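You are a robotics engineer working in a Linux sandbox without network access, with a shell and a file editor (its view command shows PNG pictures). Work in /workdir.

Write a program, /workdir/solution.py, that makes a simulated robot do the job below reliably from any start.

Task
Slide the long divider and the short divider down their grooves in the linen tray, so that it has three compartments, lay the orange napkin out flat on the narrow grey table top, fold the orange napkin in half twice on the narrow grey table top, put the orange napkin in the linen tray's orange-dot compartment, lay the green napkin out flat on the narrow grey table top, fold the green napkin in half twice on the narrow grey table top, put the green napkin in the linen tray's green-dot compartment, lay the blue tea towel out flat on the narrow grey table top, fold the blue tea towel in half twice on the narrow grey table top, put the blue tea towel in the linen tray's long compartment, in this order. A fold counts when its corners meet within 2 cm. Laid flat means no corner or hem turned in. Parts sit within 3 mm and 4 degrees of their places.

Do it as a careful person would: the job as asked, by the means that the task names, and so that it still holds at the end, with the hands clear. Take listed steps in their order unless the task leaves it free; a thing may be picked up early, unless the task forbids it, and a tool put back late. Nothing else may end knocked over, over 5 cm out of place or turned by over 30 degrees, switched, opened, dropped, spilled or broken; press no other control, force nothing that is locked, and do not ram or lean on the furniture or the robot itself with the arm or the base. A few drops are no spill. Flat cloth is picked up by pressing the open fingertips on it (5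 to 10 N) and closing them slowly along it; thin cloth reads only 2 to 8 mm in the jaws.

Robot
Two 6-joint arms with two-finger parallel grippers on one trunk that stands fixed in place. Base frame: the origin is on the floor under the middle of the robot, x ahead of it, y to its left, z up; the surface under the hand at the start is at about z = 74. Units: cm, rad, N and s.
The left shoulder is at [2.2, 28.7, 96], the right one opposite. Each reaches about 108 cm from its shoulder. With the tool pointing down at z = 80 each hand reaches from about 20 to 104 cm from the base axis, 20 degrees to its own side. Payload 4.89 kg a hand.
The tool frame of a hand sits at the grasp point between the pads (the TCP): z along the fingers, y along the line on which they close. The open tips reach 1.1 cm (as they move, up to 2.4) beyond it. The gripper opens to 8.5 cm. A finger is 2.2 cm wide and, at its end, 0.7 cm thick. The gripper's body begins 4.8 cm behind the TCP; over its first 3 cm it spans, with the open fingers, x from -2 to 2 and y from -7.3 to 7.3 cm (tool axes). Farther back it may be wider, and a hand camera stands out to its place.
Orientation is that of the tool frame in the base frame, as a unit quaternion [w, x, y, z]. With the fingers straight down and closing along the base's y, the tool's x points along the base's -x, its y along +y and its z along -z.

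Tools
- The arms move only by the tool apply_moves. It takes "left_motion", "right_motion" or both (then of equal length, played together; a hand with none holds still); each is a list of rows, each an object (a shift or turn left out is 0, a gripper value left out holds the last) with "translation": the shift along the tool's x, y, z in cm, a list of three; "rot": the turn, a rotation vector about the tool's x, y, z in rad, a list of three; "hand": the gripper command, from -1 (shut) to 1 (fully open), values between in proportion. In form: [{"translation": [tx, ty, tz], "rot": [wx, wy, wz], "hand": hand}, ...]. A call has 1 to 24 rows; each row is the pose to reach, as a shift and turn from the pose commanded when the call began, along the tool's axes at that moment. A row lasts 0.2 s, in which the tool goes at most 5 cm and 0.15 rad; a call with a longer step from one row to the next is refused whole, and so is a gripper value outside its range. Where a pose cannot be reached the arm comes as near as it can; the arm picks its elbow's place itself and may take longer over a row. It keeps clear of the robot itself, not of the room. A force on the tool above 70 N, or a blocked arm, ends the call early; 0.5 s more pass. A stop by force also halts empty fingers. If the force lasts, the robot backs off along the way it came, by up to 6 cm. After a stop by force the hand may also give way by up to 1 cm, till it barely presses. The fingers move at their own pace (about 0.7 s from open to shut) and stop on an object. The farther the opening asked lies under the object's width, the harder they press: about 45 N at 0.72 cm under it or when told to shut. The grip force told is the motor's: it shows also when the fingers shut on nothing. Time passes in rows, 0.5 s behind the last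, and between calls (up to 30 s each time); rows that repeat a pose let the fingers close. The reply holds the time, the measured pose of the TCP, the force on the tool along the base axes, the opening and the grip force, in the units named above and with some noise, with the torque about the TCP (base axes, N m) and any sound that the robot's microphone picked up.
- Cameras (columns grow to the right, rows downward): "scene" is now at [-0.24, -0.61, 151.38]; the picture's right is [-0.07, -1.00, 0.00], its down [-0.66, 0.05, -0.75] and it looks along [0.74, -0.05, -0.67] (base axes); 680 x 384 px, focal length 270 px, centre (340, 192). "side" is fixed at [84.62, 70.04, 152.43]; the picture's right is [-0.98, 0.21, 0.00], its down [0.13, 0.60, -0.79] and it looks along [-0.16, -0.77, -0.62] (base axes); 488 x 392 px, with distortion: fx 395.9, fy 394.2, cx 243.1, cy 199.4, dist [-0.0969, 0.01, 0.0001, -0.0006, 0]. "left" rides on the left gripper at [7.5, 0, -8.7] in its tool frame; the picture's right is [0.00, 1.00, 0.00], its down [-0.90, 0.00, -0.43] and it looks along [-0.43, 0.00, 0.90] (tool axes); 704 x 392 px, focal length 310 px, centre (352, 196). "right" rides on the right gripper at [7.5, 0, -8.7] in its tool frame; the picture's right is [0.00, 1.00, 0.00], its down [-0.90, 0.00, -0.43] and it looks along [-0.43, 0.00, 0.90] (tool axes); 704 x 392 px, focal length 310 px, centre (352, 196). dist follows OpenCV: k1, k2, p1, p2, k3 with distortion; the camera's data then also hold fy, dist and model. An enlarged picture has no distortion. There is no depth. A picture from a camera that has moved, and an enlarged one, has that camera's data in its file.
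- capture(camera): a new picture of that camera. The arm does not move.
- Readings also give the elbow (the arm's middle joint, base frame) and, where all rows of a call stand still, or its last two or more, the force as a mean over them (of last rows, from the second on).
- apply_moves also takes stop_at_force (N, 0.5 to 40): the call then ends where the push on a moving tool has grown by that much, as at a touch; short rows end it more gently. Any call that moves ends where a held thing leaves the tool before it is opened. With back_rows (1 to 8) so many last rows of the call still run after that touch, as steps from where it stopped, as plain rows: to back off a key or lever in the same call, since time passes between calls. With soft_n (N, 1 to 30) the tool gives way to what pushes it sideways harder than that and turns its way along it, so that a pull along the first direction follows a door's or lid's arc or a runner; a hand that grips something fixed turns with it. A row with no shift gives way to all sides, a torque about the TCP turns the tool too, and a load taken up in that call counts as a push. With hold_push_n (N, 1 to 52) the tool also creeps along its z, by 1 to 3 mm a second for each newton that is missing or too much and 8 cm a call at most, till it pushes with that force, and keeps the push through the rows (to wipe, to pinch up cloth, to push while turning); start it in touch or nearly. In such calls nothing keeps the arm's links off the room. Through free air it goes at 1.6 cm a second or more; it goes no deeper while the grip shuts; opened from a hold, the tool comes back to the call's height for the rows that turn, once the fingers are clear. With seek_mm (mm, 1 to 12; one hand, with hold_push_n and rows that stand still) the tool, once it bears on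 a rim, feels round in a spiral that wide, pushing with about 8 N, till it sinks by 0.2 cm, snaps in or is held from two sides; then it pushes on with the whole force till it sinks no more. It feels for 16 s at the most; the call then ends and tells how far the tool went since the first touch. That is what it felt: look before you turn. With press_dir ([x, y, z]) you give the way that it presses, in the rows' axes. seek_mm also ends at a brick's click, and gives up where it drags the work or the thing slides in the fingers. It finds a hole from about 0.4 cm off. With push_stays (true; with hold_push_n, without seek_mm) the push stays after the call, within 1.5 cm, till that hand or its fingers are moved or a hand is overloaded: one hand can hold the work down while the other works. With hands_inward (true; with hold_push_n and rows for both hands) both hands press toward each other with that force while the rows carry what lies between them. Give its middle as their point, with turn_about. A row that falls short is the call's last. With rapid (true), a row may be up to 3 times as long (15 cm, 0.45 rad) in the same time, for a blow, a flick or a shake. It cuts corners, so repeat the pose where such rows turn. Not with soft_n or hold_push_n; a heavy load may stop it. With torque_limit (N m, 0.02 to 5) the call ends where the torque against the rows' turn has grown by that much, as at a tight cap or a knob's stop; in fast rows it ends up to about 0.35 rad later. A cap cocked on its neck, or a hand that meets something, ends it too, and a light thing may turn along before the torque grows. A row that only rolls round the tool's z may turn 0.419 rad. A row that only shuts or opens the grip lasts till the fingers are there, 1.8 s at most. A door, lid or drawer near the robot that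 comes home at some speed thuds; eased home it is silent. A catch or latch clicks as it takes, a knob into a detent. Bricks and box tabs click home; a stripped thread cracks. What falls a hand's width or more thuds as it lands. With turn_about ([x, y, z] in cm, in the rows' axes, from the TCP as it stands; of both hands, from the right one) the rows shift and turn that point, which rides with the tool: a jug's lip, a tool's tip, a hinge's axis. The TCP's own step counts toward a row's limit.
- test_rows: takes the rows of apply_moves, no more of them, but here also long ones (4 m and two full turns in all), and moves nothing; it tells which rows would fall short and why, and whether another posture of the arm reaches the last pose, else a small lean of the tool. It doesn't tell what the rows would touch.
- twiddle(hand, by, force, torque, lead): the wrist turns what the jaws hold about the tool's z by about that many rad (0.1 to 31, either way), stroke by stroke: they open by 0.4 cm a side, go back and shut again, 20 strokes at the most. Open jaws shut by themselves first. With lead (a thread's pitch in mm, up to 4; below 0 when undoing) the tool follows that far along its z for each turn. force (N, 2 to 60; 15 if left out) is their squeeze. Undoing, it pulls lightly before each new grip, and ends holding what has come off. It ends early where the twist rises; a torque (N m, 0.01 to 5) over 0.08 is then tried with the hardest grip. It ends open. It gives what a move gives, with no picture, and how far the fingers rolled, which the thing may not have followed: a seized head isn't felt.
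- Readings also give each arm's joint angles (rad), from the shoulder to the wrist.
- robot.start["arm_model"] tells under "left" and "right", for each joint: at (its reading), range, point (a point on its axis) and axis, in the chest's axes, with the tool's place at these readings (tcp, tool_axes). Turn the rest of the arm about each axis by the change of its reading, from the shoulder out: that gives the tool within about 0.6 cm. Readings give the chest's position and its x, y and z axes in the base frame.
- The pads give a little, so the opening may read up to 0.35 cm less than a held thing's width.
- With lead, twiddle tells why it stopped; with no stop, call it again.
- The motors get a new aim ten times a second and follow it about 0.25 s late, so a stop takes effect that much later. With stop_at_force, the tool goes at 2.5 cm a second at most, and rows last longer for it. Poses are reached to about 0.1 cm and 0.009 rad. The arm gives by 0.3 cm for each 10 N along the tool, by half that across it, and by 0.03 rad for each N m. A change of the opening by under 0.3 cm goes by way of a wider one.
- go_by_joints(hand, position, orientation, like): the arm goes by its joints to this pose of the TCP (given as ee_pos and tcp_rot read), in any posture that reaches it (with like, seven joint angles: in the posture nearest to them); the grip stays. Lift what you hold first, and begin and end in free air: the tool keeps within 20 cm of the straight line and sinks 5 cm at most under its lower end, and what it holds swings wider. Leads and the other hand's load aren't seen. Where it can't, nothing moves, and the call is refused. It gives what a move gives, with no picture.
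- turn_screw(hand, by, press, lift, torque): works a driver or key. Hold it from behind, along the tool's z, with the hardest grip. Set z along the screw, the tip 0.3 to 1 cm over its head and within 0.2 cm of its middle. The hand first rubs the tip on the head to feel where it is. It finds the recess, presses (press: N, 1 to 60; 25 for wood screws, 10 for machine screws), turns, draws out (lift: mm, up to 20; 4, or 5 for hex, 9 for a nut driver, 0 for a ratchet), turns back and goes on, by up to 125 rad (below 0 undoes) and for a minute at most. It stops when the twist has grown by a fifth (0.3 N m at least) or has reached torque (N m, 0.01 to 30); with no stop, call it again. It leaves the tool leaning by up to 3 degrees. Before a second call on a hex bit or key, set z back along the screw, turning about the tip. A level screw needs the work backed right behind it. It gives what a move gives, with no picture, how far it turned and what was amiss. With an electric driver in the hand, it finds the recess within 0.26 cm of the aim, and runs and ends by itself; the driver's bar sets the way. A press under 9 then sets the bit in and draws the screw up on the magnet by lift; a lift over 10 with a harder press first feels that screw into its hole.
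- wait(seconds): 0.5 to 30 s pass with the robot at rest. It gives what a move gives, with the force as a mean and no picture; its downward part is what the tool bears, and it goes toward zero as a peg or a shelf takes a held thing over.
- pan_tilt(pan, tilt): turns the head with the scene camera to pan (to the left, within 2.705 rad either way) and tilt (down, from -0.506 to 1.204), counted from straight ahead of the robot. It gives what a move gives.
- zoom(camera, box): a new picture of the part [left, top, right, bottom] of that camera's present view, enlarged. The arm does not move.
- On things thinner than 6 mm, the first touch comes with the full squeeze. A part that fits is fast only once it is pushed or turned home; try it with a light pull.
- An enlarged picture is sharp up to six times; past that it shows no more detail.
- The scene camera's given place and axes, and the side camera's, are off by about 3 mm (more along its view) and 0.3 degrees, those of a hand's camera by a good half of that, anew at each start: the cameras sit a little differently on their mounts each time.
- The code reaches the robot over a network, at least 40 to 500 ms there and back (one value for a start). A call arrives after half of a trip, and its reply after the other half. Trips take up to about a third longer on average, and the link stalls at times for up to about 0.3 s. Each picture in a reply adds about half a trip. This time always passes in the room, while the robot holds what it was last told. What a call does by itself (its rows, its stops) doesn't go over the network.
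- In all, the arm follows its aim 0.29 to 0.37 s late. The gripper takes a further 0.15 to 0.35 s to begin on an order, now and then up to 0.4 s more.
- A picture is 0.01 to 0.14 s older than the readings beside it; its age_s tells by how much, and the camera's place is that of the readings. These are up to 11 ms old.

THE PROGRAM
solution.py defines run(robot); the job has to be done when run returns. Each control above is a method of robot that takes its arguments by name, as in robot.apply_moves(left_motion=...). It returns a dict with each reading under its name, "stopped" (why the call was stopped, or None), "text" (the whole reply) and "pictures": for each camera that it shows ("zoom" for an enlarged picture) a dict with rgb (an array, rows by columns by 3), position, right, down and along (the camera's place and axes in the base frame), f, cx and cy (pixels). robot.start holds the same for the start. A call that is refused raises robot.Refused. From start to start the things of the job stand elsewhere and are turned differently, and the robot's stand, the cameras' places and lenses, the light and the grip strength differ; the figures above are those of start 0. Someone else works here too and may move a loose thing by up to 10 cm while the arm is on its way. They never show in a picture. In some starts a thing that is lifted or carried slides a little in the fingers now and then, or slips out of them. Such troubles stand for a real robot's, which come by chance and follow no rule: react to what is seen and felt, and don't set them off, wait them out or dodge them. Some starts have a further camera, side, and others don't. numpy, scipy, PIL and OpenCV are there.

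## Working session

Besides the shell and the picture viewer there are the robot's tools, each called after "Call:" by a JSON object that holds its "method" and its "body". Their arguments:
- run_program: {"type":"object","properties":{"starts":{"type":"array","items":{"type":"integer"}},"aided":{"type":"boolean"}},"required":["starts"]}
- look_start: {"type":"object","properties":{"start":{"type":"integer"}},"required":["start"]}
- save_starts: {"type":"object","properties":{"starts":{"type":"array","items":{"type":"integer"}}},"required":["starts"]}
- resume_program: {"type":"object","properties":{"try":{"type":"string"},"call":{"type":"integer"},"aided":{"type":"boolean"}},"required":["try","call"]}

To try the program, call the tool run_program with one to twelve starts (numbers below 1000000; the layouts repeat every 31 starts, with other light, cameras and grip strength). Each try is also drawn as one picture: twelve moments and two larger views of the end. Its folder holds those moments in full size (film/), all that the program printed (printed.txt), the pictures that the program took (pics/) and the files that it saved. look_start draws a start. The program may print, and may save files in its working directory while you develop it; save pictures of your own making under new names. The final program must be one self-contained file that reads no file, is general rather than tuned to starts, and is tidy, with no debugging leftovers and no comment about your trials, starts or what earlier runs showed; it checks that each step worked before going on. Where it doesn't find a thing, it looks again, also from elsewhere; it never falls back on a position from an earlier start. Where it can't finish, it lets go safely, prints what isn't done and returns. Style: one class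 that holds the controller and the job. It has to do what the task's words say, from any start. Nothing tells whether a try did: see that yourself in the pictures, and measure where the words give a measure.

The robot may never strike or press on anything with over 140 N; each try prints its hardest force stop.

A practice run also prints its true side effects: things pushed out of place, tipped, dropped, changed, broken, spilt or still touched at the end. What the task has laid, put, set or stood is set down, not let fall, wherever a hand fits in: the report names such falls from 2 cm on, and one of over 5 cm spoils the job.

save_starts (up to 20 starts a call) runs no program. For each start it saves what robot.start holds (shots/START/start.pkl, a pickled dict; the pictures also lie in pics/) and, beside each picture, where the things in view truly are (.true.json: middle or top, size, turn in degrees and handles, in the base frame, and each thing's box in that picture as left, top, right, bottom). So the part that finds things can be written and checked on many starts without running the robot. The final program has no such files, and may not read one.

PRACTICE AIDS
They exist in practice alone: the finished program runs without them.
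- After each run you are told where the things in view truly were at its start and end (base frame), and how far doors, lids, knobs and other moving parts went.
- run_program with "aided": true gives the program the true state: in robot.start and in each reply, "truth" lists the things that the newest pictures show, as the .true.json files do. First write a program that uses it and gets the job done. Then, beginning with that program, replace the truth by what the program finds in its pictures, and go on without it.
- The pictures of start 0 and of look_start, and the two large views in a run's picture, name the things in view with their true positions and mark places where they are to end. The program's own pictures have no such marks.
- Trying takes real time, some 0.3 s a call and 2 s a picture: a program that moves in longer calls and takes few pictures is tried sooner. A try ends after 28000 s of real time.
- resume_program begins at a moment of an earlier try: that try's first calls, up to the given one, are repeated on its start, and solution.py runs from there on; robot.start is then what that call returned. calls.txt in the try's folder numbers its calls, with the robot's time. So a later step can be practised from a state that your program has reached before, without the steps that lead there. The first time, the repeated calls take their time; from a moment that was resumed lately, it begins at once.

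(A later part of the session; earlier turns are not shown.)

Call:
{"method": "run_program", "body": {"starts": [0,1,2,3,4,8,13,14,16,5,6,11], "aided": true}}

```text
start 0: the program ran to its end; ended at 246 s after 127 calls; force stops 0; side effects: none; picture: runs/019_start0/film.png
truly, at the start (base frame, cm): linen tray middle [81.7, -57.0, 76.5], turned -89.0 degrees; long divider middle [66.7, -13.8, 76.9], turned 1.0 degrees; short divider middle [70.4, -13.7, 76.9], turned 1.0 degrees; orange napkin middle [85.6, -17.9, 76.0]; narrow grey table top top [83.3, -27.0, 74.0], turned -90.0 degrees; linen tray's orange-dot compartment top [90.5, -47.4, 74.6], turned -89.0 degrees; green napkin middle [74.5, 22.8, 75.8]; linen tray's green-dot compartment top [72.6, -47.7, 74.6], turned -89.0 degrees; blue tea towel middle [88.2, 5.3, 76.0]; linen tray's long compartment top [81.9, -66.1, 74.6], turned -89.0 degrees; divider stand middle [68.7, -13.7, 74.8], turned 1.0 degrees
truly, at the end (base frame, cm): linen tray middle [81.7, -57.0, 76.5], turned -89.0 degrees; long divider middle [81.8, -56.3, 77.0], turned -89.0 degrees; short divider middle [81.6, -47.5, 77.0], turned -179.0 degrees; orange napkin middle [76.4, -9.2, 74.8]; narrow grey table top top [83.3, -27.0, 74.0], turned -90.0 degrees; linen tray's orange-dot compartment top [90.5, -47.4, 74.6], turned -89.0 degrees; green napkin middle [74.5, 22.8, 75.8]; linen tray's green-dot compartment top [72.6, -47.7, 74.6], turned -89.0 degrees; blue tea towel middle [95.3, 29.5, 76.2]; linen tray's long compartment top [81.9, -66.1, 74.6], turned -89.0 degrees

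start 1: the program ran to its end; ended at 280 s after 133 calls; force stops 0; side effects: none; picture: runs/019_start1/film.png
truly, at the start (base frame, cm): linen tray middle [83.5, -62.6, 76.5], turned 96.0 degrees; long divider middle [67.0, -8.7, 76.9], turned -1.0 degrees; short divider middle [70.7, -8.8, 76.9], turned -1.0 degrees; orange napkin middle [81.4, -20.6, 75.9]; narrow grey table top top [83.3, -27.0, 74.0], turned -90.0 degrees; linen tray's orange-dot compartment top [75.5, -72.9, 74.6], turned 96.0 degrees; green napkin middle [74.5, 22.8, 75.8]; linen tray's green-dot compartment top [93.3, -71.1, 74.6], turned 96.0 degrees; blue tea towel middle [88.2, 5.3, 76.0]; linen tray's long compartment top [82.6, -53.6, 74.6], turned 96.0 degrees; divider stand middle [69.0, -8.8, 74.8], turned -1.0 degrees; door middle [5.0, -97.2, 99.9], turned to 0.0 degrees (shut 0.0, open 100.0)
truly, at the end (base frame, cm): linen tray middle [83.5, -62.5, 76.5], turned 96.0 degrees; long divider middle [83.7, -63.2, 77.0], turned 96.0 degrees; short divider middle [84.5, -71.8, 79.2], turned -175.0 degrees; orange napkin middle [74.1, -71.9, 77.4]; narrow grey table top top [83.3, -27.0, 74.0], turned -90.0 degrees; linen tray's orange-dot compartment top [75.5, -72.8, 74.6], turned 96.0 degrees; green napkin middle [93.4, -71.8, 77.3]; linen tray's green-dot compartment top [93.3, -71.0, 74.6], turned 96.0 degrees; blue tea towel middle [80.2, 7.0, 74.5]; linen tray's long compartment top [82.6, -53.5, 74.6], turned 96.0 degrees
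truly, parts that move: door turns from 0 (shut) to 100 (open) degrees: 0 at the start, 0 to 0 on the way, 0 at the end

start 2: the program ran to its end; ended at 171 s after 76 calls; force stops 0; side effects: orange napkin is still touched; picture: runs/019_start2/film.png
truly, at the start (base frame, cm): linen tray middle [82.7, -57.8, 76.5], turned -90.0 degrees; long divider middle [64.6, -12.7, 76.9], turned 1.0 degrees; short divider middle [68.3, -12.6, 76.9], turned 1.0 degrees; orange napkin middle [83.9, -18.2, 75.7]; narrow grey table top top [83.3, -27.0, 74.0], turned -90.0 degrees; linen tray's orange-dot compartment top [91.6, -48.3, 74.6], turned -90.0 degrees; green napkin middle [74.5, 22.8, 75.8]; linen tray's green-dot compartment top [73.7, -48.4, 74.6], turned -90.0 degrees; blue tea towel middle [88.2, 5.3, 76.0]; linen tray's long compartment top [82.7, -66.8, 74.6], turned -90.0 degrees; divider stand middle [66.6, -12.7, 74.8], turned 1.0 degrees
truly, at the end (base frame, cm): linen tray middle [82.7, -57.8, 76.5], turned -90.0 degrees; long divider middle [82.6, -57.2, 77.0], turned -90.0 degrees; short divider middle [82.6, -48.3, 77.0], turned -180.0 degrees; orange napkin middle [80.9, -12.9, 74.2]; narrow grey table top top [83.3, -27.0, 74.0], turned -90.0 degrees; linen tray's orange-dot compartment top [91.6, -48.3, 74.6], turned -90.0 degrees; green napkin middle [74.5, 22.8, 75.7]; linen tray's green-dot compartment top [73.7, -48.4, 74.6], turned -90.0 degrees; blue tea towel middle [96.3, 27.7, 76.4]; linen tray's long compartment top [82.7, -66.8, 74.6], turned -90.0 degrees

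start 3: the program ran to its end; ended at 329 s after 145 calls; force stops 0; side effects: none; picture: runs/019_start3/film.png
truly, at the start (base frame, cm): linen tray middle [82.7, -62.4, 76.5], turned 81.0 degrees; long divider middle [70.4, -7.8, 76.9], turned -5.0 degrees; short divider middle [74.1, -8.1, 76.9], turned -5.0 degrees; orange napkin middle [82.8, -18.2, 76.0]; narrow grey table top top [83.3, -27.0, 74.0], turned -90.0 degrees; linen tray's orange-dot compartment top [72.4, -70.3, 74.6], turned 81.0 degrees; green napkin middle [74.5, 22.8, 75.8]; linen tray's green-dot compartment top [90.1, -73.1, 74.6], turned 81.0 degrees; blue tea towel middle [88.2, 5.3, 76.0]; linen tray's long compartment top [84.1, -53.4, 74.6], turned 81.0 degrees; divider stand middle [72.4, -8.0, 74.8], turned -5.0 degrees
truly, at the end (base frame, cm): linen tray middle [82.7, -62.4, 76.5], turned 81.0 degrees; long divider middle [82.7, -63.1, 77.0], turned 81.0 degrees; short divider middle [81.3, -71.8, 77.0], turned 171.0 degrees; orange napkin middle [70.0, -71.5, 77.1]; narrow grey table top top [83.3, -27.0, 74.0], turned -90.0 degrees; linen tray's orange-dot compartment top [72.4, -70.3, 74.6], turned 81.0 degrees; green napkin middle [90.4, -72.9, 76.8]; linen tray's green-dot compartment top [90.1, -73.1, 74.6], turned 81.0 degrees; blue tea towel middle [83.4, -3.0, 74.3]; linen tray's long compartment top [84.1, -53.4, 74.6], turned 81.0 degrees

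start 4: the program ran to its end; ended at 283 s after 133 calls; force stops 0; side effects: none; picture: runs/019_start4/film.png
truly, at the start (base frame, cm): linen tray middle [81.3, -57.6, 76.5], turned -89.0 degrees; long divider middle [66.3, -10.3, 76.9], turned -13.0 degrees; short divider middle [69.9, -11.1, 76.9], turned -13.0 degrees; orange napkin middle [87.8, -17.8, 76.0]; narrow grey table top top [83.3, -27.0, 74.0], turned -90.0 degrees; linen tray's orange-dot compartment top [90.1, -48.0, 74.6], turned -89.0 degrees; green napkin middle [74.5, 22.8, 75.8]; linen tray's green-dot compartment top [72.2, -48.2, 74.6], turned -89.0 degrees; blue tea towel middle [88.2, 5.3, 76.0]; linen tray's long compartment top [81.4, -66.6, 74.6], turned -89.0 degrees; divider stand middle [68.3, -10.7, 74.8], turned -13.0 degrees
truly, at the end (base frame, cm): linen tray middle [81.3, -57.6, 76.5], turned -89.0 degrees; long divider middle [81.3, -57.0, 79.0], turned -89.0 degrees; short divider middle [81.1, -48.2, 79.6], turned -179.0 degrees; orange napkin middle [88.1, -47.3, 76.7]; narrow grey table top top [83.3, -27.0, 74.0], turned -90.0 degrees; linen tray's orange-dot compartment top [90.1, -48.0, 74.6], turned -89.0 degrees; green napkin middle [67.8, -5.9, 73.6]; linen tray's green-dot compartment top [72.2, -48.2, 74.6], turned -89.0 degrees; blue tea towel middle [95.7, 29.7, 76.3]; linen tray's long compartment top [81.4, -66.6, 74.6], turned -89.0 degrees

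start 8: the program ran to its end; ended at 360 s after 148 calls; force stops 0; side effects: none; picture: runs/019_start8/film.png
truly, at the start (base frame, cm): linen tray middle [81.3, -58.1, 76.5], turned -91.0 degrees; long divider middle [67.2, -8.1, 76.9], turned 15.0 degrees; short divider middle [70.8, -7.2, 76.9], turned 15.0 degrees; orange napkin middle [87.3, -16.0, 76.0]; narrow grey table top top [83.3, -27.0, 74.0], turned -90.0 degrees; linen tray's orange-dot compartment top [90.4, -48.8, 74.6], turned -91.0 degrees; green napkin middle [74.5, 22.8, 75.8]; linen tray's green-dot compartment top [72.5, -48.6, 74.6], turned -91.0 degrees; blue tea towel middle [88.2, 5.3, 76.0]; linen tray's long compartment top [81.2, -67.2, 74.6], turned -91.0 degrees; divider stand middle [69.1, -7.6, 74.8], turned 15.0 degrees
truly, at the end (base frame, cm): linen tray middle [81.3, -58.1, 76.5], turned -91.0 degrees; long divider middle [81.3, -57.5, 77.0], turned -91.0 degrees; short divider middle [84.3, -50.4, 77.6], turned 82.0 degrees; orange napkin middle [89.6, -51.2, 78.0]; narrow grey table top top [83.3, -27.0, 74.0], turned -90.0 degrees; linen tray's orange-dot compartment top [90.4, -48.8, 74.6], turned -91.0 degrees; green napkin middle [72.9, -48.5, 77.0]; linen tray's green-dot compartment top [72.5, -48.6, 74.6], turned -91.0 degrees; blue tea towel middle [70.3, -0.1, 73.8]; linen tray's long compartment top [81.2, -67.2, 74.6], turned -91.0 degrees

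start 13: the program ran to its end; ended at 166 s after 79 calls; force stops 0; side effects: none; picture: runs/019_start13/film.png
truly, at the start (base frame, cm): linen tray middle [82.3, -59.2, 76.5], turned -91.0 degrees; long divider middle [68.9, -8.9, 76.9], turned -12.0 degrees; short divider middle [72.5, -9.6, 76.9], turned -12.0 degrees; orange napkin middle [90.7, -20.1, 75.9]; narrow grey table top top [83.3, -27.0, 74.0], turned -90.0 degrees; linen tray's orange-dot compartment top [91.4, -49.9, 74.6], turned -91.0 degrees; green napkin middle [74.5, 22.8, 75.8]; linen tray's green-dot compartment top [73.5, -49.6, 74.6], turned -91.0 degrees; blue tea towel middle [88.2, 5.3, 76.0]; linen tray's long compartment top [82.1, -68.3, 74.6], turned -91.0 degrees; divider stand middle [70.8, -9.3, 74.8], turned -12.0 degrees
truly, at the end (base frame, cm): linen tray middle [82.3, -59.2, 76.5], turned -91.0 degrees; long divider middle [82.3, -58.5, 77.0], turned -91.0 degrees; short divider middle [82.6, -49.7, 79.0], turned 179.0 degrees; orange napkin middle [79.3, -15.5, 75.3]; narrow grey table top top [83.3, -27.0, 74.0], turned -90.0 degrees; linen tray's orange-dot compartment top [91.4, -49.9, 74.6], turned -91.0 degrees; green napkin middle [74.5, 22.8, 75.8]; linen tray's green-dot compartment top [73.5, -49.6, 74.6], turned -91.0 degrees; blue tea towel middle [95.3, 26.4, 76.6]; linen tray's long compartment top [82.1, -68.3, 74.6], turned -91.0 degrees

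start 14: the program ran to its end; ended at 334 s after 144 calls; force stops 0; side effects: none; picture: runs/019_start14/film.png
truly, at the start (base frame, cm): linen tray middle [83.1, -60.2, 76.5], turned -174.0 degrees; long divider middle [66.5, -19.1, 76.9], turned -7.0 degrees; short divider middle [70.2, -19.6, 76.9], turned -7.0 degrees; orange napkin middle [82.4, -20.7, 75.9]; narrow grey table top top [83.3, -27.0, 74.0], turned -90.0 degrees; linen tray's orange-dot compartment top [93.4, -68.1, 74.6], turned -174.0 degrees; green napkin middle [74.5, 22.8, 75.8]; linen tray's green-dot compartment top [91.7, -50.3, 74.6], turned -174.0 degrees; blue tea towel middle [88.2, 5.3, 76.0]; linen tray's long compartment top [74.1, -61.1, 74.6], turned -174.0 degrees; divider stand middle [68.5, -19.4, 74.8], turned -7.0 degrees
truly, at the end (base frame, cm): linen tray middle [83.2, -60.1, 76.5], turned -174.0 degrees; long divider middle [83.8, -60.0, 77.0], turned -174.0 degrees; short divider middle [92.4, -59.2, 77.0], turned -85.0 degrees; orange napkin middle [93.0, -67.3, 77.0]; narrow grey table top top [83.3, -27.0, 74.0], turned -90.0 degrees; linen tray's orange-dot compartment top [93.4, -68.1, 74.6], turned -174.0 degrees; green napkin middle [92.4, -50.3, 76.9]; linen tray's green-dot compartment top [91.7, -50.3, 74.6], turned -174.0 degrees; blue tea towel middle [82.1, 1.4, 74.3]; linen tray's long compartment top [74.2, -61.0, 74.6], turned -174.0 degrees

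start 16: the program ran to its end; ended at 261 s after 117 calls; force stops 0; side effects: none; picture: runs/019_start16/film.png
truly, at the start (base frame, cm): linen tray middle [82.5, -59.1, 76.5], turned -94.0 degrees; long divider middle [66.5, -14.3, 76.9], turned -2.0 degrees; short divider middle [70.2, -14.4, 76.9], turned -2.0 degrees; orange napkin middle [83.2, -17.8, 75.9]; narrow grey table top top [83.3, -27.0, 74.0], turned -90.0 degrees; linen tray's orange-dot compartment top [92.0, -50.2, 74.6], turned -94.0 degrees; green napkin middle [74.5, 22.8, 75.8]; linen tray's green-dot compartment top [74.1, -49.1, 74.6], turned -94.0 degrees; blue tea towel middle [88.2, 5.3, 76.0]; linen tray's long compartment top [81.9, -68.1, 74.6], turned -94.0 degrees; divider stand middle [68.5, -14.3, 74.8], turned -2.0 degrees
truly, at the end (base frame, cm): linen tray middle [82.5, -59.1, 76.5], turned -94.0 degrees; long divider middle [82.5, -58.4, 77.0], turned -94.0 degrees; short divider middle [83.1, -49.6, 77.0], turned 176.0 degrees; orange napkin middle [90.3, -51.6, 76.8]; narrow grey table top top [83.3, -27.0, 74.0], turned -90.0 degrees; linen tray's orange-dot compartment top [92.0, -50.2, 74.6], turned -94.0 degrees; green napkin middle [66.9, -6.7, 73.3]; linen tray's green-dot compartment top [74.1, -49.1, 74.6], turned -94.0 degrees; blue tea towel middle [95.3, 27.0, 76.2]; linen tray's long compartment top [81.9, -68.1, 74.6], turned -94.0 degrees

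start 5: the program ran to its end; ended at 275 s after 130 calls; force stops 0; side effects: none; picture: runs/019_start5/film.png
truly, at the start (base frame, cm): linen tray middle [82.3, -64.7, 76.5], turned -95.0 degrees; long divider middle [67.4, -23.4, 76.9], turned 0.0 degrees; short divider middle [71.1, -23.4, 76.9], turned 0.0 degrees; orange napkin middle [81.1, -32.7, 76.0]; narrow grey table top top [83.3, -32.0, 74.0], turned -90.0 degrees; linen tray's orange-dot compartment top [92.0, -56.1, 74.6], turned -95.0 degrees; green napkin middle [74.5, 17.8, 75.8]; linen tray's green-dot compartment top [74.2, -54.5, 74.6], turned -95.0 degrees; blue tea towel middle [88.2, 0.3, 76.0]; linen tray's long compartment top [81.5, -73.7, 74.6], turned -95.0 degrees; divider stand middle [69.4, -23.4, 74.8], turned 0.0 degrees
truly, at the end (base frame, cm): linen tray middle [82.3, -64.7, 76.5], turned -95.0 degrees; long divider middle [82.2, -64.0, 77.0], turned -95.0 degrees; short divider middle [83.0, -55.3, 77.0], turned 175.0 degrees; orange napkin middle [66.1, -19.0, 73.1]; narrow grey table top top [83.3, -32.0, 74.0], turned -90.0 degrees; linen tray's orange-dot compartment top [92.0, -56.1, 74.6], turned -95.0 degrees; green napkin middle [74.5, 17.8, 75.8]; linen tray's green-dot compartment top [74.2, -54.5, 74.6], turned -95.0 degrees; blue tea towel middle [94.3, 23.4, 76.3]; linen tray's long compartment top [81.5, -73.7, 74.6], turned -95.0 degrees

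start 6: the program ran to its end; ended at 373 s after 141 calls; force stops 0; side effects: none; picture: runs/019_start6/film.png
truly, at the start (base frame, cm): linen tray middle [84.8, -63.9, 76.5], turned -99.0 degrees; long divider middle [70.0, -11.7, 76.9], turned 8.0 degrees; short divider middle [73.6, -11.2, 76.9], turned 8.0 degrees; orange napkin middle [83.1, -22.5, 75.9]; narrow grey table top top [83.3, -32.0, 74.0], turned -90.0 degrees; linen tray's orange-dot compartment top [95.2, -56.0, 74.6], turned -99.0 degrees; green napkin middle [74.5, 17.8, 75.8]; linen tray's green-dot compartment top [77.5, -53.1, 74.6], turned -99.0 degrees; blue tea towel middle [88.2, 0.3, 76.0]; linen tray's long compartment top [83.3, -72.8, 74.6], turned -99.0 degrees; divider stand middle [71.9, -11.4, 74.8], turned 8.0 degrees
truly, at the end (base frame, cm): linen tray middle [84.8, -63.9, 76.5], turned -99.0 degrees; long divider middle [84.8, -63.2, 77.0], turned -99.0 degrees; short divider middle [86.2, -54.6, 77.0], turned 170.0 degrees; orange napkin middle [94.9, -54.2, 76.7]; narrow grey table top top [83.3, -32.0, 74.0], turned -90.0 degrees; linen tray's orange-dot compartment top [95.2, -56.0, 74.6], turned -99.0 degrees; green napkin middle [78.2, -53.5, 77.7]; linen tray's green-dot compartment top [77.5, -53.1, 74.6], turned -99.0 degrees; blue tea towel middle [82.1, -2.6, 74.2]; linen tray's long compartment top [83.3, -72.8, 74.6], turned -99.0 degrees

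start 11: the program ran to its end; ended at 163 s after 79 calls; force stops 0; side effects: none; picture: runs/019_start11/film.png
truly, at the start (base frame, cm): linen tray middle [83.8, -66.3, 76.5], turned -6.0 degrees; long divider middle [65.1, -16.9, 76.9], turned -2.0 degrees; short divider middle [68.8, -17.1, 76.9], turned -2.0 degrees; orange napkin middle [90.2, -26.9, 76.0]; narrow grey table top top [83.3, -32.0, 74.0], turned -90.0 degrees; linen tray's orange-dot compartment top [75.3, -56.4, 74.6], turned -6.0 degrees; green napkin middle [74.5, 17.8, 75.8]; linen tray's green-dot compartment top [73.4, -74.2, 74.6], turned -6.0 degrees; blue tea towel middle [88.2, 0.3, 76.0]; linen tray's long compartment top [92.8, -67.3, 74.6], turned -6.0 degrees; divider stand middle [67.1, -17.0, 74.8], turned -2.0 degrees
truly, at the end (base frame, cm): linen tray middle [83.7, -66.1, 76.5], turned -6.0 degrees; long divider middle [83.1, -65.9, 77.0], turned -6.0 degrees; short divider middle [74.4, -65.2, 79.4], turned -97.0 degrees; orange napkin middle [80.1, -19.5, 75.5]; narrow grey table top top [83.3, -32.0, 74.0], turned -90.0 degrees; linen tray's orange-dot compartment top [75.3, -56.2, 74.6], turned -6.0 degrees; green napkin middle [74.5, 17.8, 75.8]; linen tray's green-dot compartment top [73.4, -74.0, 74.6], turned -6.0 degrees; blue tea towel middle [95.0, 20.4, 76.5]; linen tray's long compartment top [92.7, -67.0, 74.6], turned -6.0 degrees
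```

```bash
cd /workdir; ls; ls runs | tail -30; wc -l src/*.py; cat build.sh
```

```text
build.sh
dev
old
pics
runs
shots
solution.py
src
start0
012_start93
013_start107
013_start138
013_start14
013_start169
013_start200
013_start231
013_start262
013_start293
013_start324
013_start355
013_start45
013_start76
014_start293
015_start293
016_start293
017_start293
018_start293
019_start0
019_start1
019_start11
019_start13
019_start14
019_start16
019_start2
019_start3
019_start4
019_start5
019_start6
019_start8
   196 src/a_head.py
   200 src/a_view.py
   170 src/a_xcloth.py
   152 src/b_motion.py
    68 src/base0.py
   141 src/base1.py
   165 src/c_rigid.py
   246 src/d_cloth.py
    24 src/e1.py
    67 src/e10.py
    36 src/e11.py
    32 src/e2.py
    74 src/e3.py
    19 src/e4.py
    18 src/e5.py
    93 src/e6.py
   121 src/e7.py
   114 src/e8.py
    35 src/e9.py
    79 src/z_dev.py
  2050 total
#!/bin/bash
cd /workdir; cat src/a_head.py src/a_view.py $(ls src/a_x*.py 2>/dev/null) src/b_motion.py src/c_rigid.py $(ls src/d_*.py 2>/dev/null) src/z_dev.py src/$1.py > solution.py; python3 -c "import ast;ast.parse(open('solution.py').read())"
```

```bash
cd /workdir; cat src/a_head.py src/a_view.py
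```

```text
"""Fits the dividers into the linen tray, then flattens, folds and stows three cloths.

Lengths are in cm and angles in rad, in the robot's base frame. A hand's pose is the array
[x, y, z, yaw, lean_x, lean_y]: the place of the shut finger tips, the turn about the vertical,
and the way and angle by which the fingers lean from straight down.
"""
from collections import namedtuple
from itertools import combinations, product

import cv2
import numpy as np
from scipy import ndimage
from scipy.optimize import least_squares
from scipy.spatial.transform import Rotation

HANDS = ("left", "right")
SIDE = {"left": 1, "right": -1}
OTHER = {"left": "right", "right": "left"}

TABLE_Z = 74.0
TIP = 2.4                     # from the TCP to the shut finger tips
OPEN = 8.5
TOOL_DOWN = np.diag([-1.0, 1.0, -1.0])
CAMERA_AT = np.array([7.5, 0.0, -8.7])
ARM_BASE = {hand: np.array([6.0, 42.0 * SIDE[hand], 96.0]) for hand in HANDS}
UPPER_ARM, FOREARM, WRIST_OFFSET, WRIST_LINK, HAND_LENGTH = 42.5, 39.2, 13.4, 10.0, 26.6
MAX_STRETCH = 79.5            # from the shoulder to the end of the forearm
MAX_ROLL = 2.85               # of the last joint
REST = {hand: np.array([50.0, 32.0 * SIDE[hand], 105.0, 0, 0, 0]) for hand in HANDS}

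TRAY_SIZE, TRAY_FLOOR_Z, TRAY_RIM_Z = (38.0, 36.8), 74.6, 79.0
DOTS = {"orange": (-9.45, 8.95), "green": (-9.45, -8.95)}        # in the tray's frame
STAND_SIZE, STAND_FLOOR_Z = (5.4, 15.0), 74.5
DIVIDER_HEIGHT, DIVIDER_CHAMFER, DIVIDER_GRIP = 4.8, 0.45, 2.4
Divider = namedtuple("Divider", "name size seat ribbed")           # seat: in the tray's frame
DIVIDERS = (Divider("long divider", (0.6, 35.0), (-0.4, 0.0, 0.0), True),
            Divider("short divider", (0.6, 17.3), (-9.45, 0.0, np.pi / 2), False))
Cloth = namedtuple("Cloth", "name colour size compartment")        # compartment: in the tray's frame
CLOTHS = (Cloth("orange napkin", "orange", (27.3, 27.3), DOTS["orange"]),
          Cloth("green napkin", "green", (27.3, 27.3), DOTS["green"]),
          Cloth("blue tea towel", "blue", (30.0, 44.0), (9.05, 0.0)))
TABLE_FRONT, TABLE_BACK = 61.0, 105.6
PINCH_GAP, PINCH_DEPTH = 4.5, 3.2     # the opening, and how much of a cloth's edge it takes
OVERHANG, HEM_GRIP_X = 3.2, 60.2      # a hem juts out over the table's front, where it is gripped


class Trouble(Exception):
    """A step did not work out."""


# ---------------------------------------------------------------- geometry

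def wrap(angle, period=2 * np.pi):
    return (angle + period / 2) % period - period / 2


def norm(vector):
    return np.linalg.norm(vector, axis=-1)


def unit(vector):
    vector = np.asarray(vector, float)
    return vector / np.maximum(norm(vector), 1e-9)[..., None]


def heading(angle):
    return np.array([np.cos(angle), np.sin(angle)])


def bearing(vector):
    return np.arctan2(vector[..., 1], vector[..., 0])


def cross2(a, b):
    return a[..., 0] * b[..., 1] - a[..., 1] * b[..., 0]


def at_height(points, z):
    points = np.asarray(points, float)[..., :2]
    return np.concatenate([points, np.broadcast_to(z, points.shape[:-1])[..., None]], -1)


def placed(place, points):
    """Points given in the frame of a thing at place = (x, y, yaw), in the base frame."""
    points = np.array(points, float)
    c, s = heading(place[2])
    points[..., :2] = points[..., :2] @ np.array([[c, s], [-s, c]]) + place[:2]
    return points


def compose(place, inner):
    """The place in the base frame of a thing whose place is `inner` in another thing's frame."""
    return np.append(placed(place, inner[:2]), place[2] + inner[2])


def rectangle(length, width):
    return np.array([[1, 1], [-1, 1], [-1, -1], [1, -1]]) * [length / 2, width / 2]


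def pose(xy, z, yaw=0.0, lean=(0.0, 0.0)):
    return np.array([xy[0], xy[1], z, yaw, lean[0], lean[1]], float)


def shifted(poses, dx=0.0, dy=0.0, dz=0.0):
    return poses + np.array([dx, dy, dz, 0, 0, 0])


def tool_axes(poses):
    """Rotation matrices of the tool frame."""
    poses = np.asarray(poses, float)
    zero = np.zeros_like(poses[..., 0])
    lean = Rotation.from_rotvec(np.stack([poses[..., 5], -poses[..., 4], zero], -1))
    turn = Rotation.from_rotvec(np.stack([zero, zero, poses[..., 3]], -1))
    return (lean * turn).as_matrix() @ TOOL_DOWN


def pose_of(hand, tcp, axes):
    """The pose of a hand whose tool frame has this origin and these axes."""
    along = axes[:, 2]
    lean = unit(along[:2]) * np.arctan2(norm(along[:2]), -along[2])
    turn = Rotation.from_rotvec([-lean[1], lean[0], 0]).as_matrix() @ axes @ TOOL_DOWN
    tips = tcp + TIP * along
    outward = arm_bearing(hand, tips - HAND_LENGTH * along)
    return pose(tips, tips[2], outward + wrap(bearing(turn[:, 0]) - outward), lean)


def arm_bearing(hand, wrist):
    """The direction of the upright plane in which the arm lies with its wrist there."""
    offset = np.asarray(wrist)[..., :2] - ARM_BASE[hand][:2]
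    return bearing(offset) + SIDE[hand] * np.arcsin(np.minimum(1, WRIST_OFFSET / norm(offset)))


Arm = namedtuple("Arm", "axes wrist link outward sideways stretch roll")


def arm_at(hand, poses):
    """How the arm stands at these poses."""
    axes = tool_axes(poses)
    wrist = poses[..., :3] - HAND_LENGTH * axes[..., 2]
    angle = arm_bearing(hand, wrist)
    outward = at_height(np.moveaxis(heading(angle), 0, -1), 0.0)
    sideways = np.cross([0, 0, 1], outward)
    link = unit(np.cross(axes[..., 2], sideways))
    end = wrist - WRIST_LINK * link - ARM_BASE[hand]
    stretch = np.hypot((end * outward).sum(-1), end[..., 2])
    roll = np.arctan2((link * axes[..., 1]).sum(-1), -(link * axes[..., 0]).sum(-1))
    rough = angle - poses[..., 3]
    return Arm(axes, wrist, link, outward, sideways * SIDE[hand], stretch, rough + wrap(roll - rough))


def within_reach(hand, poses):
    """These poses, with the fingers leaning outward wherever the arm would fall short."""
    poses = np.array(poses, float)
    for _ in range(12):
        excess = np.maximum(arm_at(hand, poses).stretch - MAX_STRETCH, 0)
        if np.all(excess < 0.1):
            break
        away = unit(poses[..., :2] - ARM_BASE[hand][:2])
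        poses[..., 4:] += away * np.minimum(excess / 25, 0.2)[..., None]
    return poses


def handy_yaw(hand, xy, yaw, period=2 * np.pi):
    """The equivalent of this yaw that rolls the wrist least."""
    outward = arm_bearing(hand, xy)
    return outward + wrap(yaw - outward, period)


def arm_spheres(hand, poses, gap):
    """Centres and radii of spheres that cover the hand, the wrist and the forearm."""
    arm = arm_at(hand, poses)
    parts = [(7.5, 0, -11.1, 2.7), (4.5, 0, -14, 2.0), (0, 0, -11.5, 3.8), (0, 0, -15.5, 4.2),
             (0, 0, -20, 4.3), (0, 0, -25, 5.5), (0, 0, -29, 5.5)]
    for side in (1, -1):
        parts += [(0, side * (gap / 2 + 0.4), -1.3, 1.2), (0, side * (gap / 2 + 1.2), -4.5, 1.5),
                  (0, side * (4.4 + 0.11 * gap), -9, 2.1)]
    parts = np.array(parts)
    centres = poses[..., None, :3] + parts[:, :3] @ np.swapaxes(arm.axes, -1, -2)
    joint = arm.wrist - WRIST_LINK * arm.link
    end = joint + WRIST_OFFSET * arm.sideways
    span = unit(end - ARM_BASE[hand])
    upward = np.cross(span, arm.sideways * SIDE[hand])
    bend = np.arccos(np.clip((arm.stretch ** 2 + FOREARM ** 2 - UPPER_ARM ** 2)
                             / (2 * arm.stretch * FOREARM), -1, 1))[..., None]
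    to_elbow = np.sin(bend) * upward - np.cos(bend) * span
    links = [joint + 4 * arm.link, joint - 2 * arm.link, (joint + end) / 2, end]
    links += [end + k * to_elbow for k in (7, 14, 21, 28)]
    return (np.concatenate([centres, np.stack(links, -2)], -2),
            np.concatenate([parts[:, 3], [5.5] * 4, [4.8] * 4]))


def arm_clearance(left, right, gap=OPEN):
    """The least distance between the two arms at these poses."""
    (a, a_radii), (b, b_radii) = arm_spheres("left", left, gap), arm_spheres("right", right, gap)
    return (norm(a[..., None, :] - b[..., None, :, :]) - a_radii[:, None] - b_radii).min((-1, -2))



# ---------------------------------------------------------------- pictures

COLOURS = {                   # ranges of hue and saturation
    "wood": ((29, 66), (0.24, 0.8)),
    "brown": ((8, 29), (0.22, 0.64)),
    "orange": ((8, 30.5), (0.42, 1.0)),
    "green": ((85, 165), (0.22, 1.0)),
    "blue": ((207, 250), (0.28, 1.0)),
}


def white_balance(rgb):
    """Channel gains that turn the nearly grey parts of a picture grey."""
    pixels = rgb[::3, ::3].reshape(-1, 3).astype(np.float32)
    pixels = pixels[(pixels.min(1) > 50) & (pixels.max(1) < 235)]
    gains = np.ones(3, np.float32)
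    for limit in (0.3, 0.12):
        greys = pixels * gains
        greys = greys[greys.min(1) > (1 - limit) * greys.max(1)]
        if len(greys) > 100:
            gains /= np.median(greys / greys.mean(1, keepdims=True), 0)
    return gains


class View:
    """A picture with its camera. `mount` corrects the camera's place (a shift and a turn)."""

    def __init__(self, picture, white, mount):
        self.rgb = picture["rgb"].astype(np.float32) * white / 255
        smooth = cv2.GaussianBlur(self.rgb, (0, 0), 0.7)
        self.hue, self.saturation, self.value = cv2.split(cv2.cvtColor(smooth, cv2.COLOR_RGB2HSV))
        red, green, blue = cv2.split(smooth)
        self.chroma = np.maximum([red - green, (red + green) / 2 - blue], 0)
        self.focal = picture["f"]
        self.centre = np.array([picture["cx"], picture["cy"]]) - 0.5
        self.told_position = np.array(picture["position"], float)
        self.told_axes = np.array([picture[k] for k in ("right", "down", "along")], float).T
        self.clear = np.ones(self.hue.shape, bool)
        self.correct(mount)

    def correct(self, mount):
        self.position = self.told_position + self.told_axes @ mount[:3]
        self.axes = self.told_axes @ Rotation.from_rotvec(mount[3:]).as_matrix()

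    def project(self, points):
        local = (np.asarray(points) - self.position) @ self.axes
        return self.centre + self.focal * local[..., :2] / np.maximum(local[..., 2:], 1e-3)

    def rays(self, pixels):
        return unit(at_height((np.asarray(pixels) - self.centre) / self.focal, 1.0) @ self.axes.T)

    def on_plane(self, pixels, z):
        rays = self.rays(pixels)
        return self.position[:2] + rays[..., :2] * (z - self.position[2]) / np.minimum(rays[..., 2:], -1e-3)

    def sample(self, image, pixels, outside=0.0):
        coordinates = np.moveaxis(np.asarray(pixels)[..., ::-1], -1, 0)
        return ndimage.map_coordinates(np.asarray(image, np.float32), coordinates, order=1, cval=outside)

    def sees(self, points):
        return self.sample(self.clear, self.project(points)) > 0.5

    def mask(self, colour):
        (hue_from, hue_to), (least, most) = COLOURS[colour]
        return ((self.hue >= hue_from) & (self.hue <= hue_to) & (self.value > 0.08)
                & (self.saturation >= least) & (self.saturation <= most))

    def share(self, colour, points):
        """The share of these points that shows this colour."""
        return self.sample(self.mask(colour), self.project(points)).mean()

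    def hide_fingers(self):
        """Marks where a hand camera's own open fingers cover the picture."""
        rays = (np.stack(np.indices(self.hue.shape)[::-1], -1) - self.centre) / self.focal
        across, down = abs(rays[..., 0]), rays[..., 1]
        self.clear &= (across < 0.33) | (down < np.clip(0.13 + 0.75 * (across - 0.45), 0.13, 0.42))

    def hide_spheres(self, centres, radii):
        rays = self.rays(np.stack(np.indices(self.hue.shape)[::-1], -1))
        for offset, radius in zip(centres - self.position, radii):
            self.clear &= rays @ offset < np.sqrt(max(offset @ offset - radius ** 2, 0))


# ---------------------------------------------------------------- finding rigid things

CELL = 0.25                   # of the maps of the table
MAP_ORIGIN = np.array([52.0, -110.0])
MAP = np.stack(np.meshgrid(np.arange(240), np.arange(640), indexing="ij"), -1) * CELL + MAP_ORIGIN


def beyond(place, size, points):
    """How far points lie outside a rectangle; below zero inside it."""
    local = placed([0, 0, -place[2]], np.asarray(points)[..., :2] - place[:2])
    return (abs(local) - np.array(size[:2]) / 2).max(-1)


def colour_map(views, colour, z):
    """For each cell of the map, how well the views agree that it has this colour at height z."""
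    points = at_height(MAP, z)
    total, count = np.full(MAP.shape[:2], 0.0005), np.full(MAP.shape[:2], 0.001)
    for view in views:
        seen = view.sees(points)
        total += seen * view.sample(view.mask(colour), view.project(points))
        count += seen
    return (total / count).astype(np.float32)


def match_rectangle(image, size, margin, step):
    """The place where a rectangle stands out best from its surroundings in a map, and how well."""
    half = int((np.hypot(*size[:2]) / 2 + margin + 2) / CELL)
    points = np.stack(np.mgrid[-half:half + 1, -half:half + 1], -1) * CELL
    best = (-np.inf, None)
    for yaw in np.arange(0, np.pi, step):
        distance = beyond(np.array([0, 0, yaw]), size, points)
        inside = (distance < 0.05) & (distance > -3)
        outside = (distance > margin) & (distance < margin + 1.5)
        kernel = (inside / inside.sum() - outside / outside.sum()).astype(np.float32)
        scores = cv2.filter2D(image, -1, kernel, borderType=cv2.BORDER_REPLICATE)
        cell = np.unravel_index(scores.argmax(), scores.shape)
        if scores[cell] > best[0]:
            best = (scores[cell], np.append(MAP[cell], yaw))
    return best[1], best[0]


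def box_outline(view, place, size, low, high):
    """Points on the edges that bound a box in a view, and the edges' directions, in its frame."""
    corners = rectangle(*size)
    camera = placed([0, 0, -place[2]], view.position[:2] - place[:2])
    points, directions = [], []
    for start, end in zip(corners, np.roll(corners, -1, 0)):
        count = max(int(norm(end - start)), 5)
        along = start + np.linspace(0, 1, count + 4)[2:-2, None] * (end - start)
        points.append(at_height(along, high if cross2(end - start, camera - start) > 0 else low))
        directions.append(at_height(np.tile(unit(end - start), (count, 1)), 0.0))
    return np.concatenate(points), np.concatenate(directions)


def find_edges(view, points, directions, reach):
    """The strongest changes of colour within `reach` cm across an anticlockwise outline; a change
    from a woody colour to a paler one counts most. Returns which points have one, its pixels,
    and the outline's normals in the picture."""
    pixels = view.project(points)
    normals = unit(view.project(points + 0.1 * directions) - pixels)[:, ::-1] * [-1, 1]
    scale = view.focal / norm(points - view.position)
    offsets = np.linspace(-1, 1, 61) * (reach * scale[:, None] + 2)
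    lines = pixels[:, None] + offsets[..., None] * normals[:, None]
    profiles = np.stack([view.sample(channel, lines, np.nan) for channel in view.chroma], -1)
    changes = np.nan_to_num(np.gradient(profiles, axis=1)) / np.diff(offsets)[:, :1, None]
    slopes = norm(changes) * np.where(changes @ [1, 0.5] < 0, 1, 0.3)
    peak = slopes.max(1, keepdims=True)
    near = abs(offsets - np.take_along_axis(offsets, slopes.argmax(1)[:, None], 1)) < 2
    weights = np.maximum(slopes - 0.5 * peak, 0) * near + 1e-12
    found = (peak[:, 0] > 0.012) & (view.sample(view.clear, lines).min(1) > 0.5)
    shift = (weights * offsets).sum(1) / weights.sum(1)
    return found, (pixels + shift[:, None] * normals)[found], normals[found]


def fit_box(views, place, size, low, high, reaches, slack=0.02, mount=None):
    """Refines a box's place on its edges in the views, and with it the camera's mount if one is
    given. Its size may be off by about `slack`. Returns place, size and the share of edges that fit."""
    def misses(values):
        result = []
        for view, points, pixels, normals in edges:
            if mount is not None:
                view.correct(values[5:])
            model = placed(values, points * [*values[3:5], 1])
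            result.append(((view.project(model) - pixels) * normals).sum(1))
        return np.concatenate(result + [(values - expected) / spread[:len(values)]])

    spread = np.array([100, 100, 100, slack, slack, 0.2, 0.2, 0.3, 0.004, 0.004, 0.004])
    values = np.array([*place, *size, *([] if mount is None else mount)], float)
    expected = np.where(np.arange(len(values)) < 5, values, 0)
    for reach in reaches:
        edges, total = [], 0
        for view in views:
            points, directions = box_outline(view, values, values[3:5], low, high)
            found, pixels, normals = find_edges(view, placed(values, points),
                                                placed([0, 0, values[2]], directions), reach)
            edges.append((view, points[found] / [*values[3:5], 1], pixels, normals))
            total += len(points)
        values = least_squares(misses, values, loss="cauchy", f_scale=0.3 + 3 * reach, x_scale="jac").x
    fitting = (abs(misses(values)[:-len(values)]) < 1.2).sum() / total
    if mount is not None:
        mount[:] = values[5:]
    return values[:3], values[3:5], fitting


def centre_between_ends(view, place, length, z):
    """Measures both ends of a thin strip along its y. Returns its place and its length."""
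    ends = []
    for side in (1, -1):
        points = at_height(placed(place, np.linspace([-0.15, length / 2], [0.15, length / 2], 5) * side), z)
        directions = at_height(np.tile(-side * heading(place[2]), (5, 1)), 0.0)
        found, pixels, _ = find_edges(view, points, directions, 1.3)
        if not found.any():
            return place, np.nan
        ends.append(np.median((view.on_plane(pixels, z) - place[:2]) @ heading(place[2] + np.pi / 2)))
    return compose(place, (0, np.mean(ends), 0)), ends[0] - ends[1]
```

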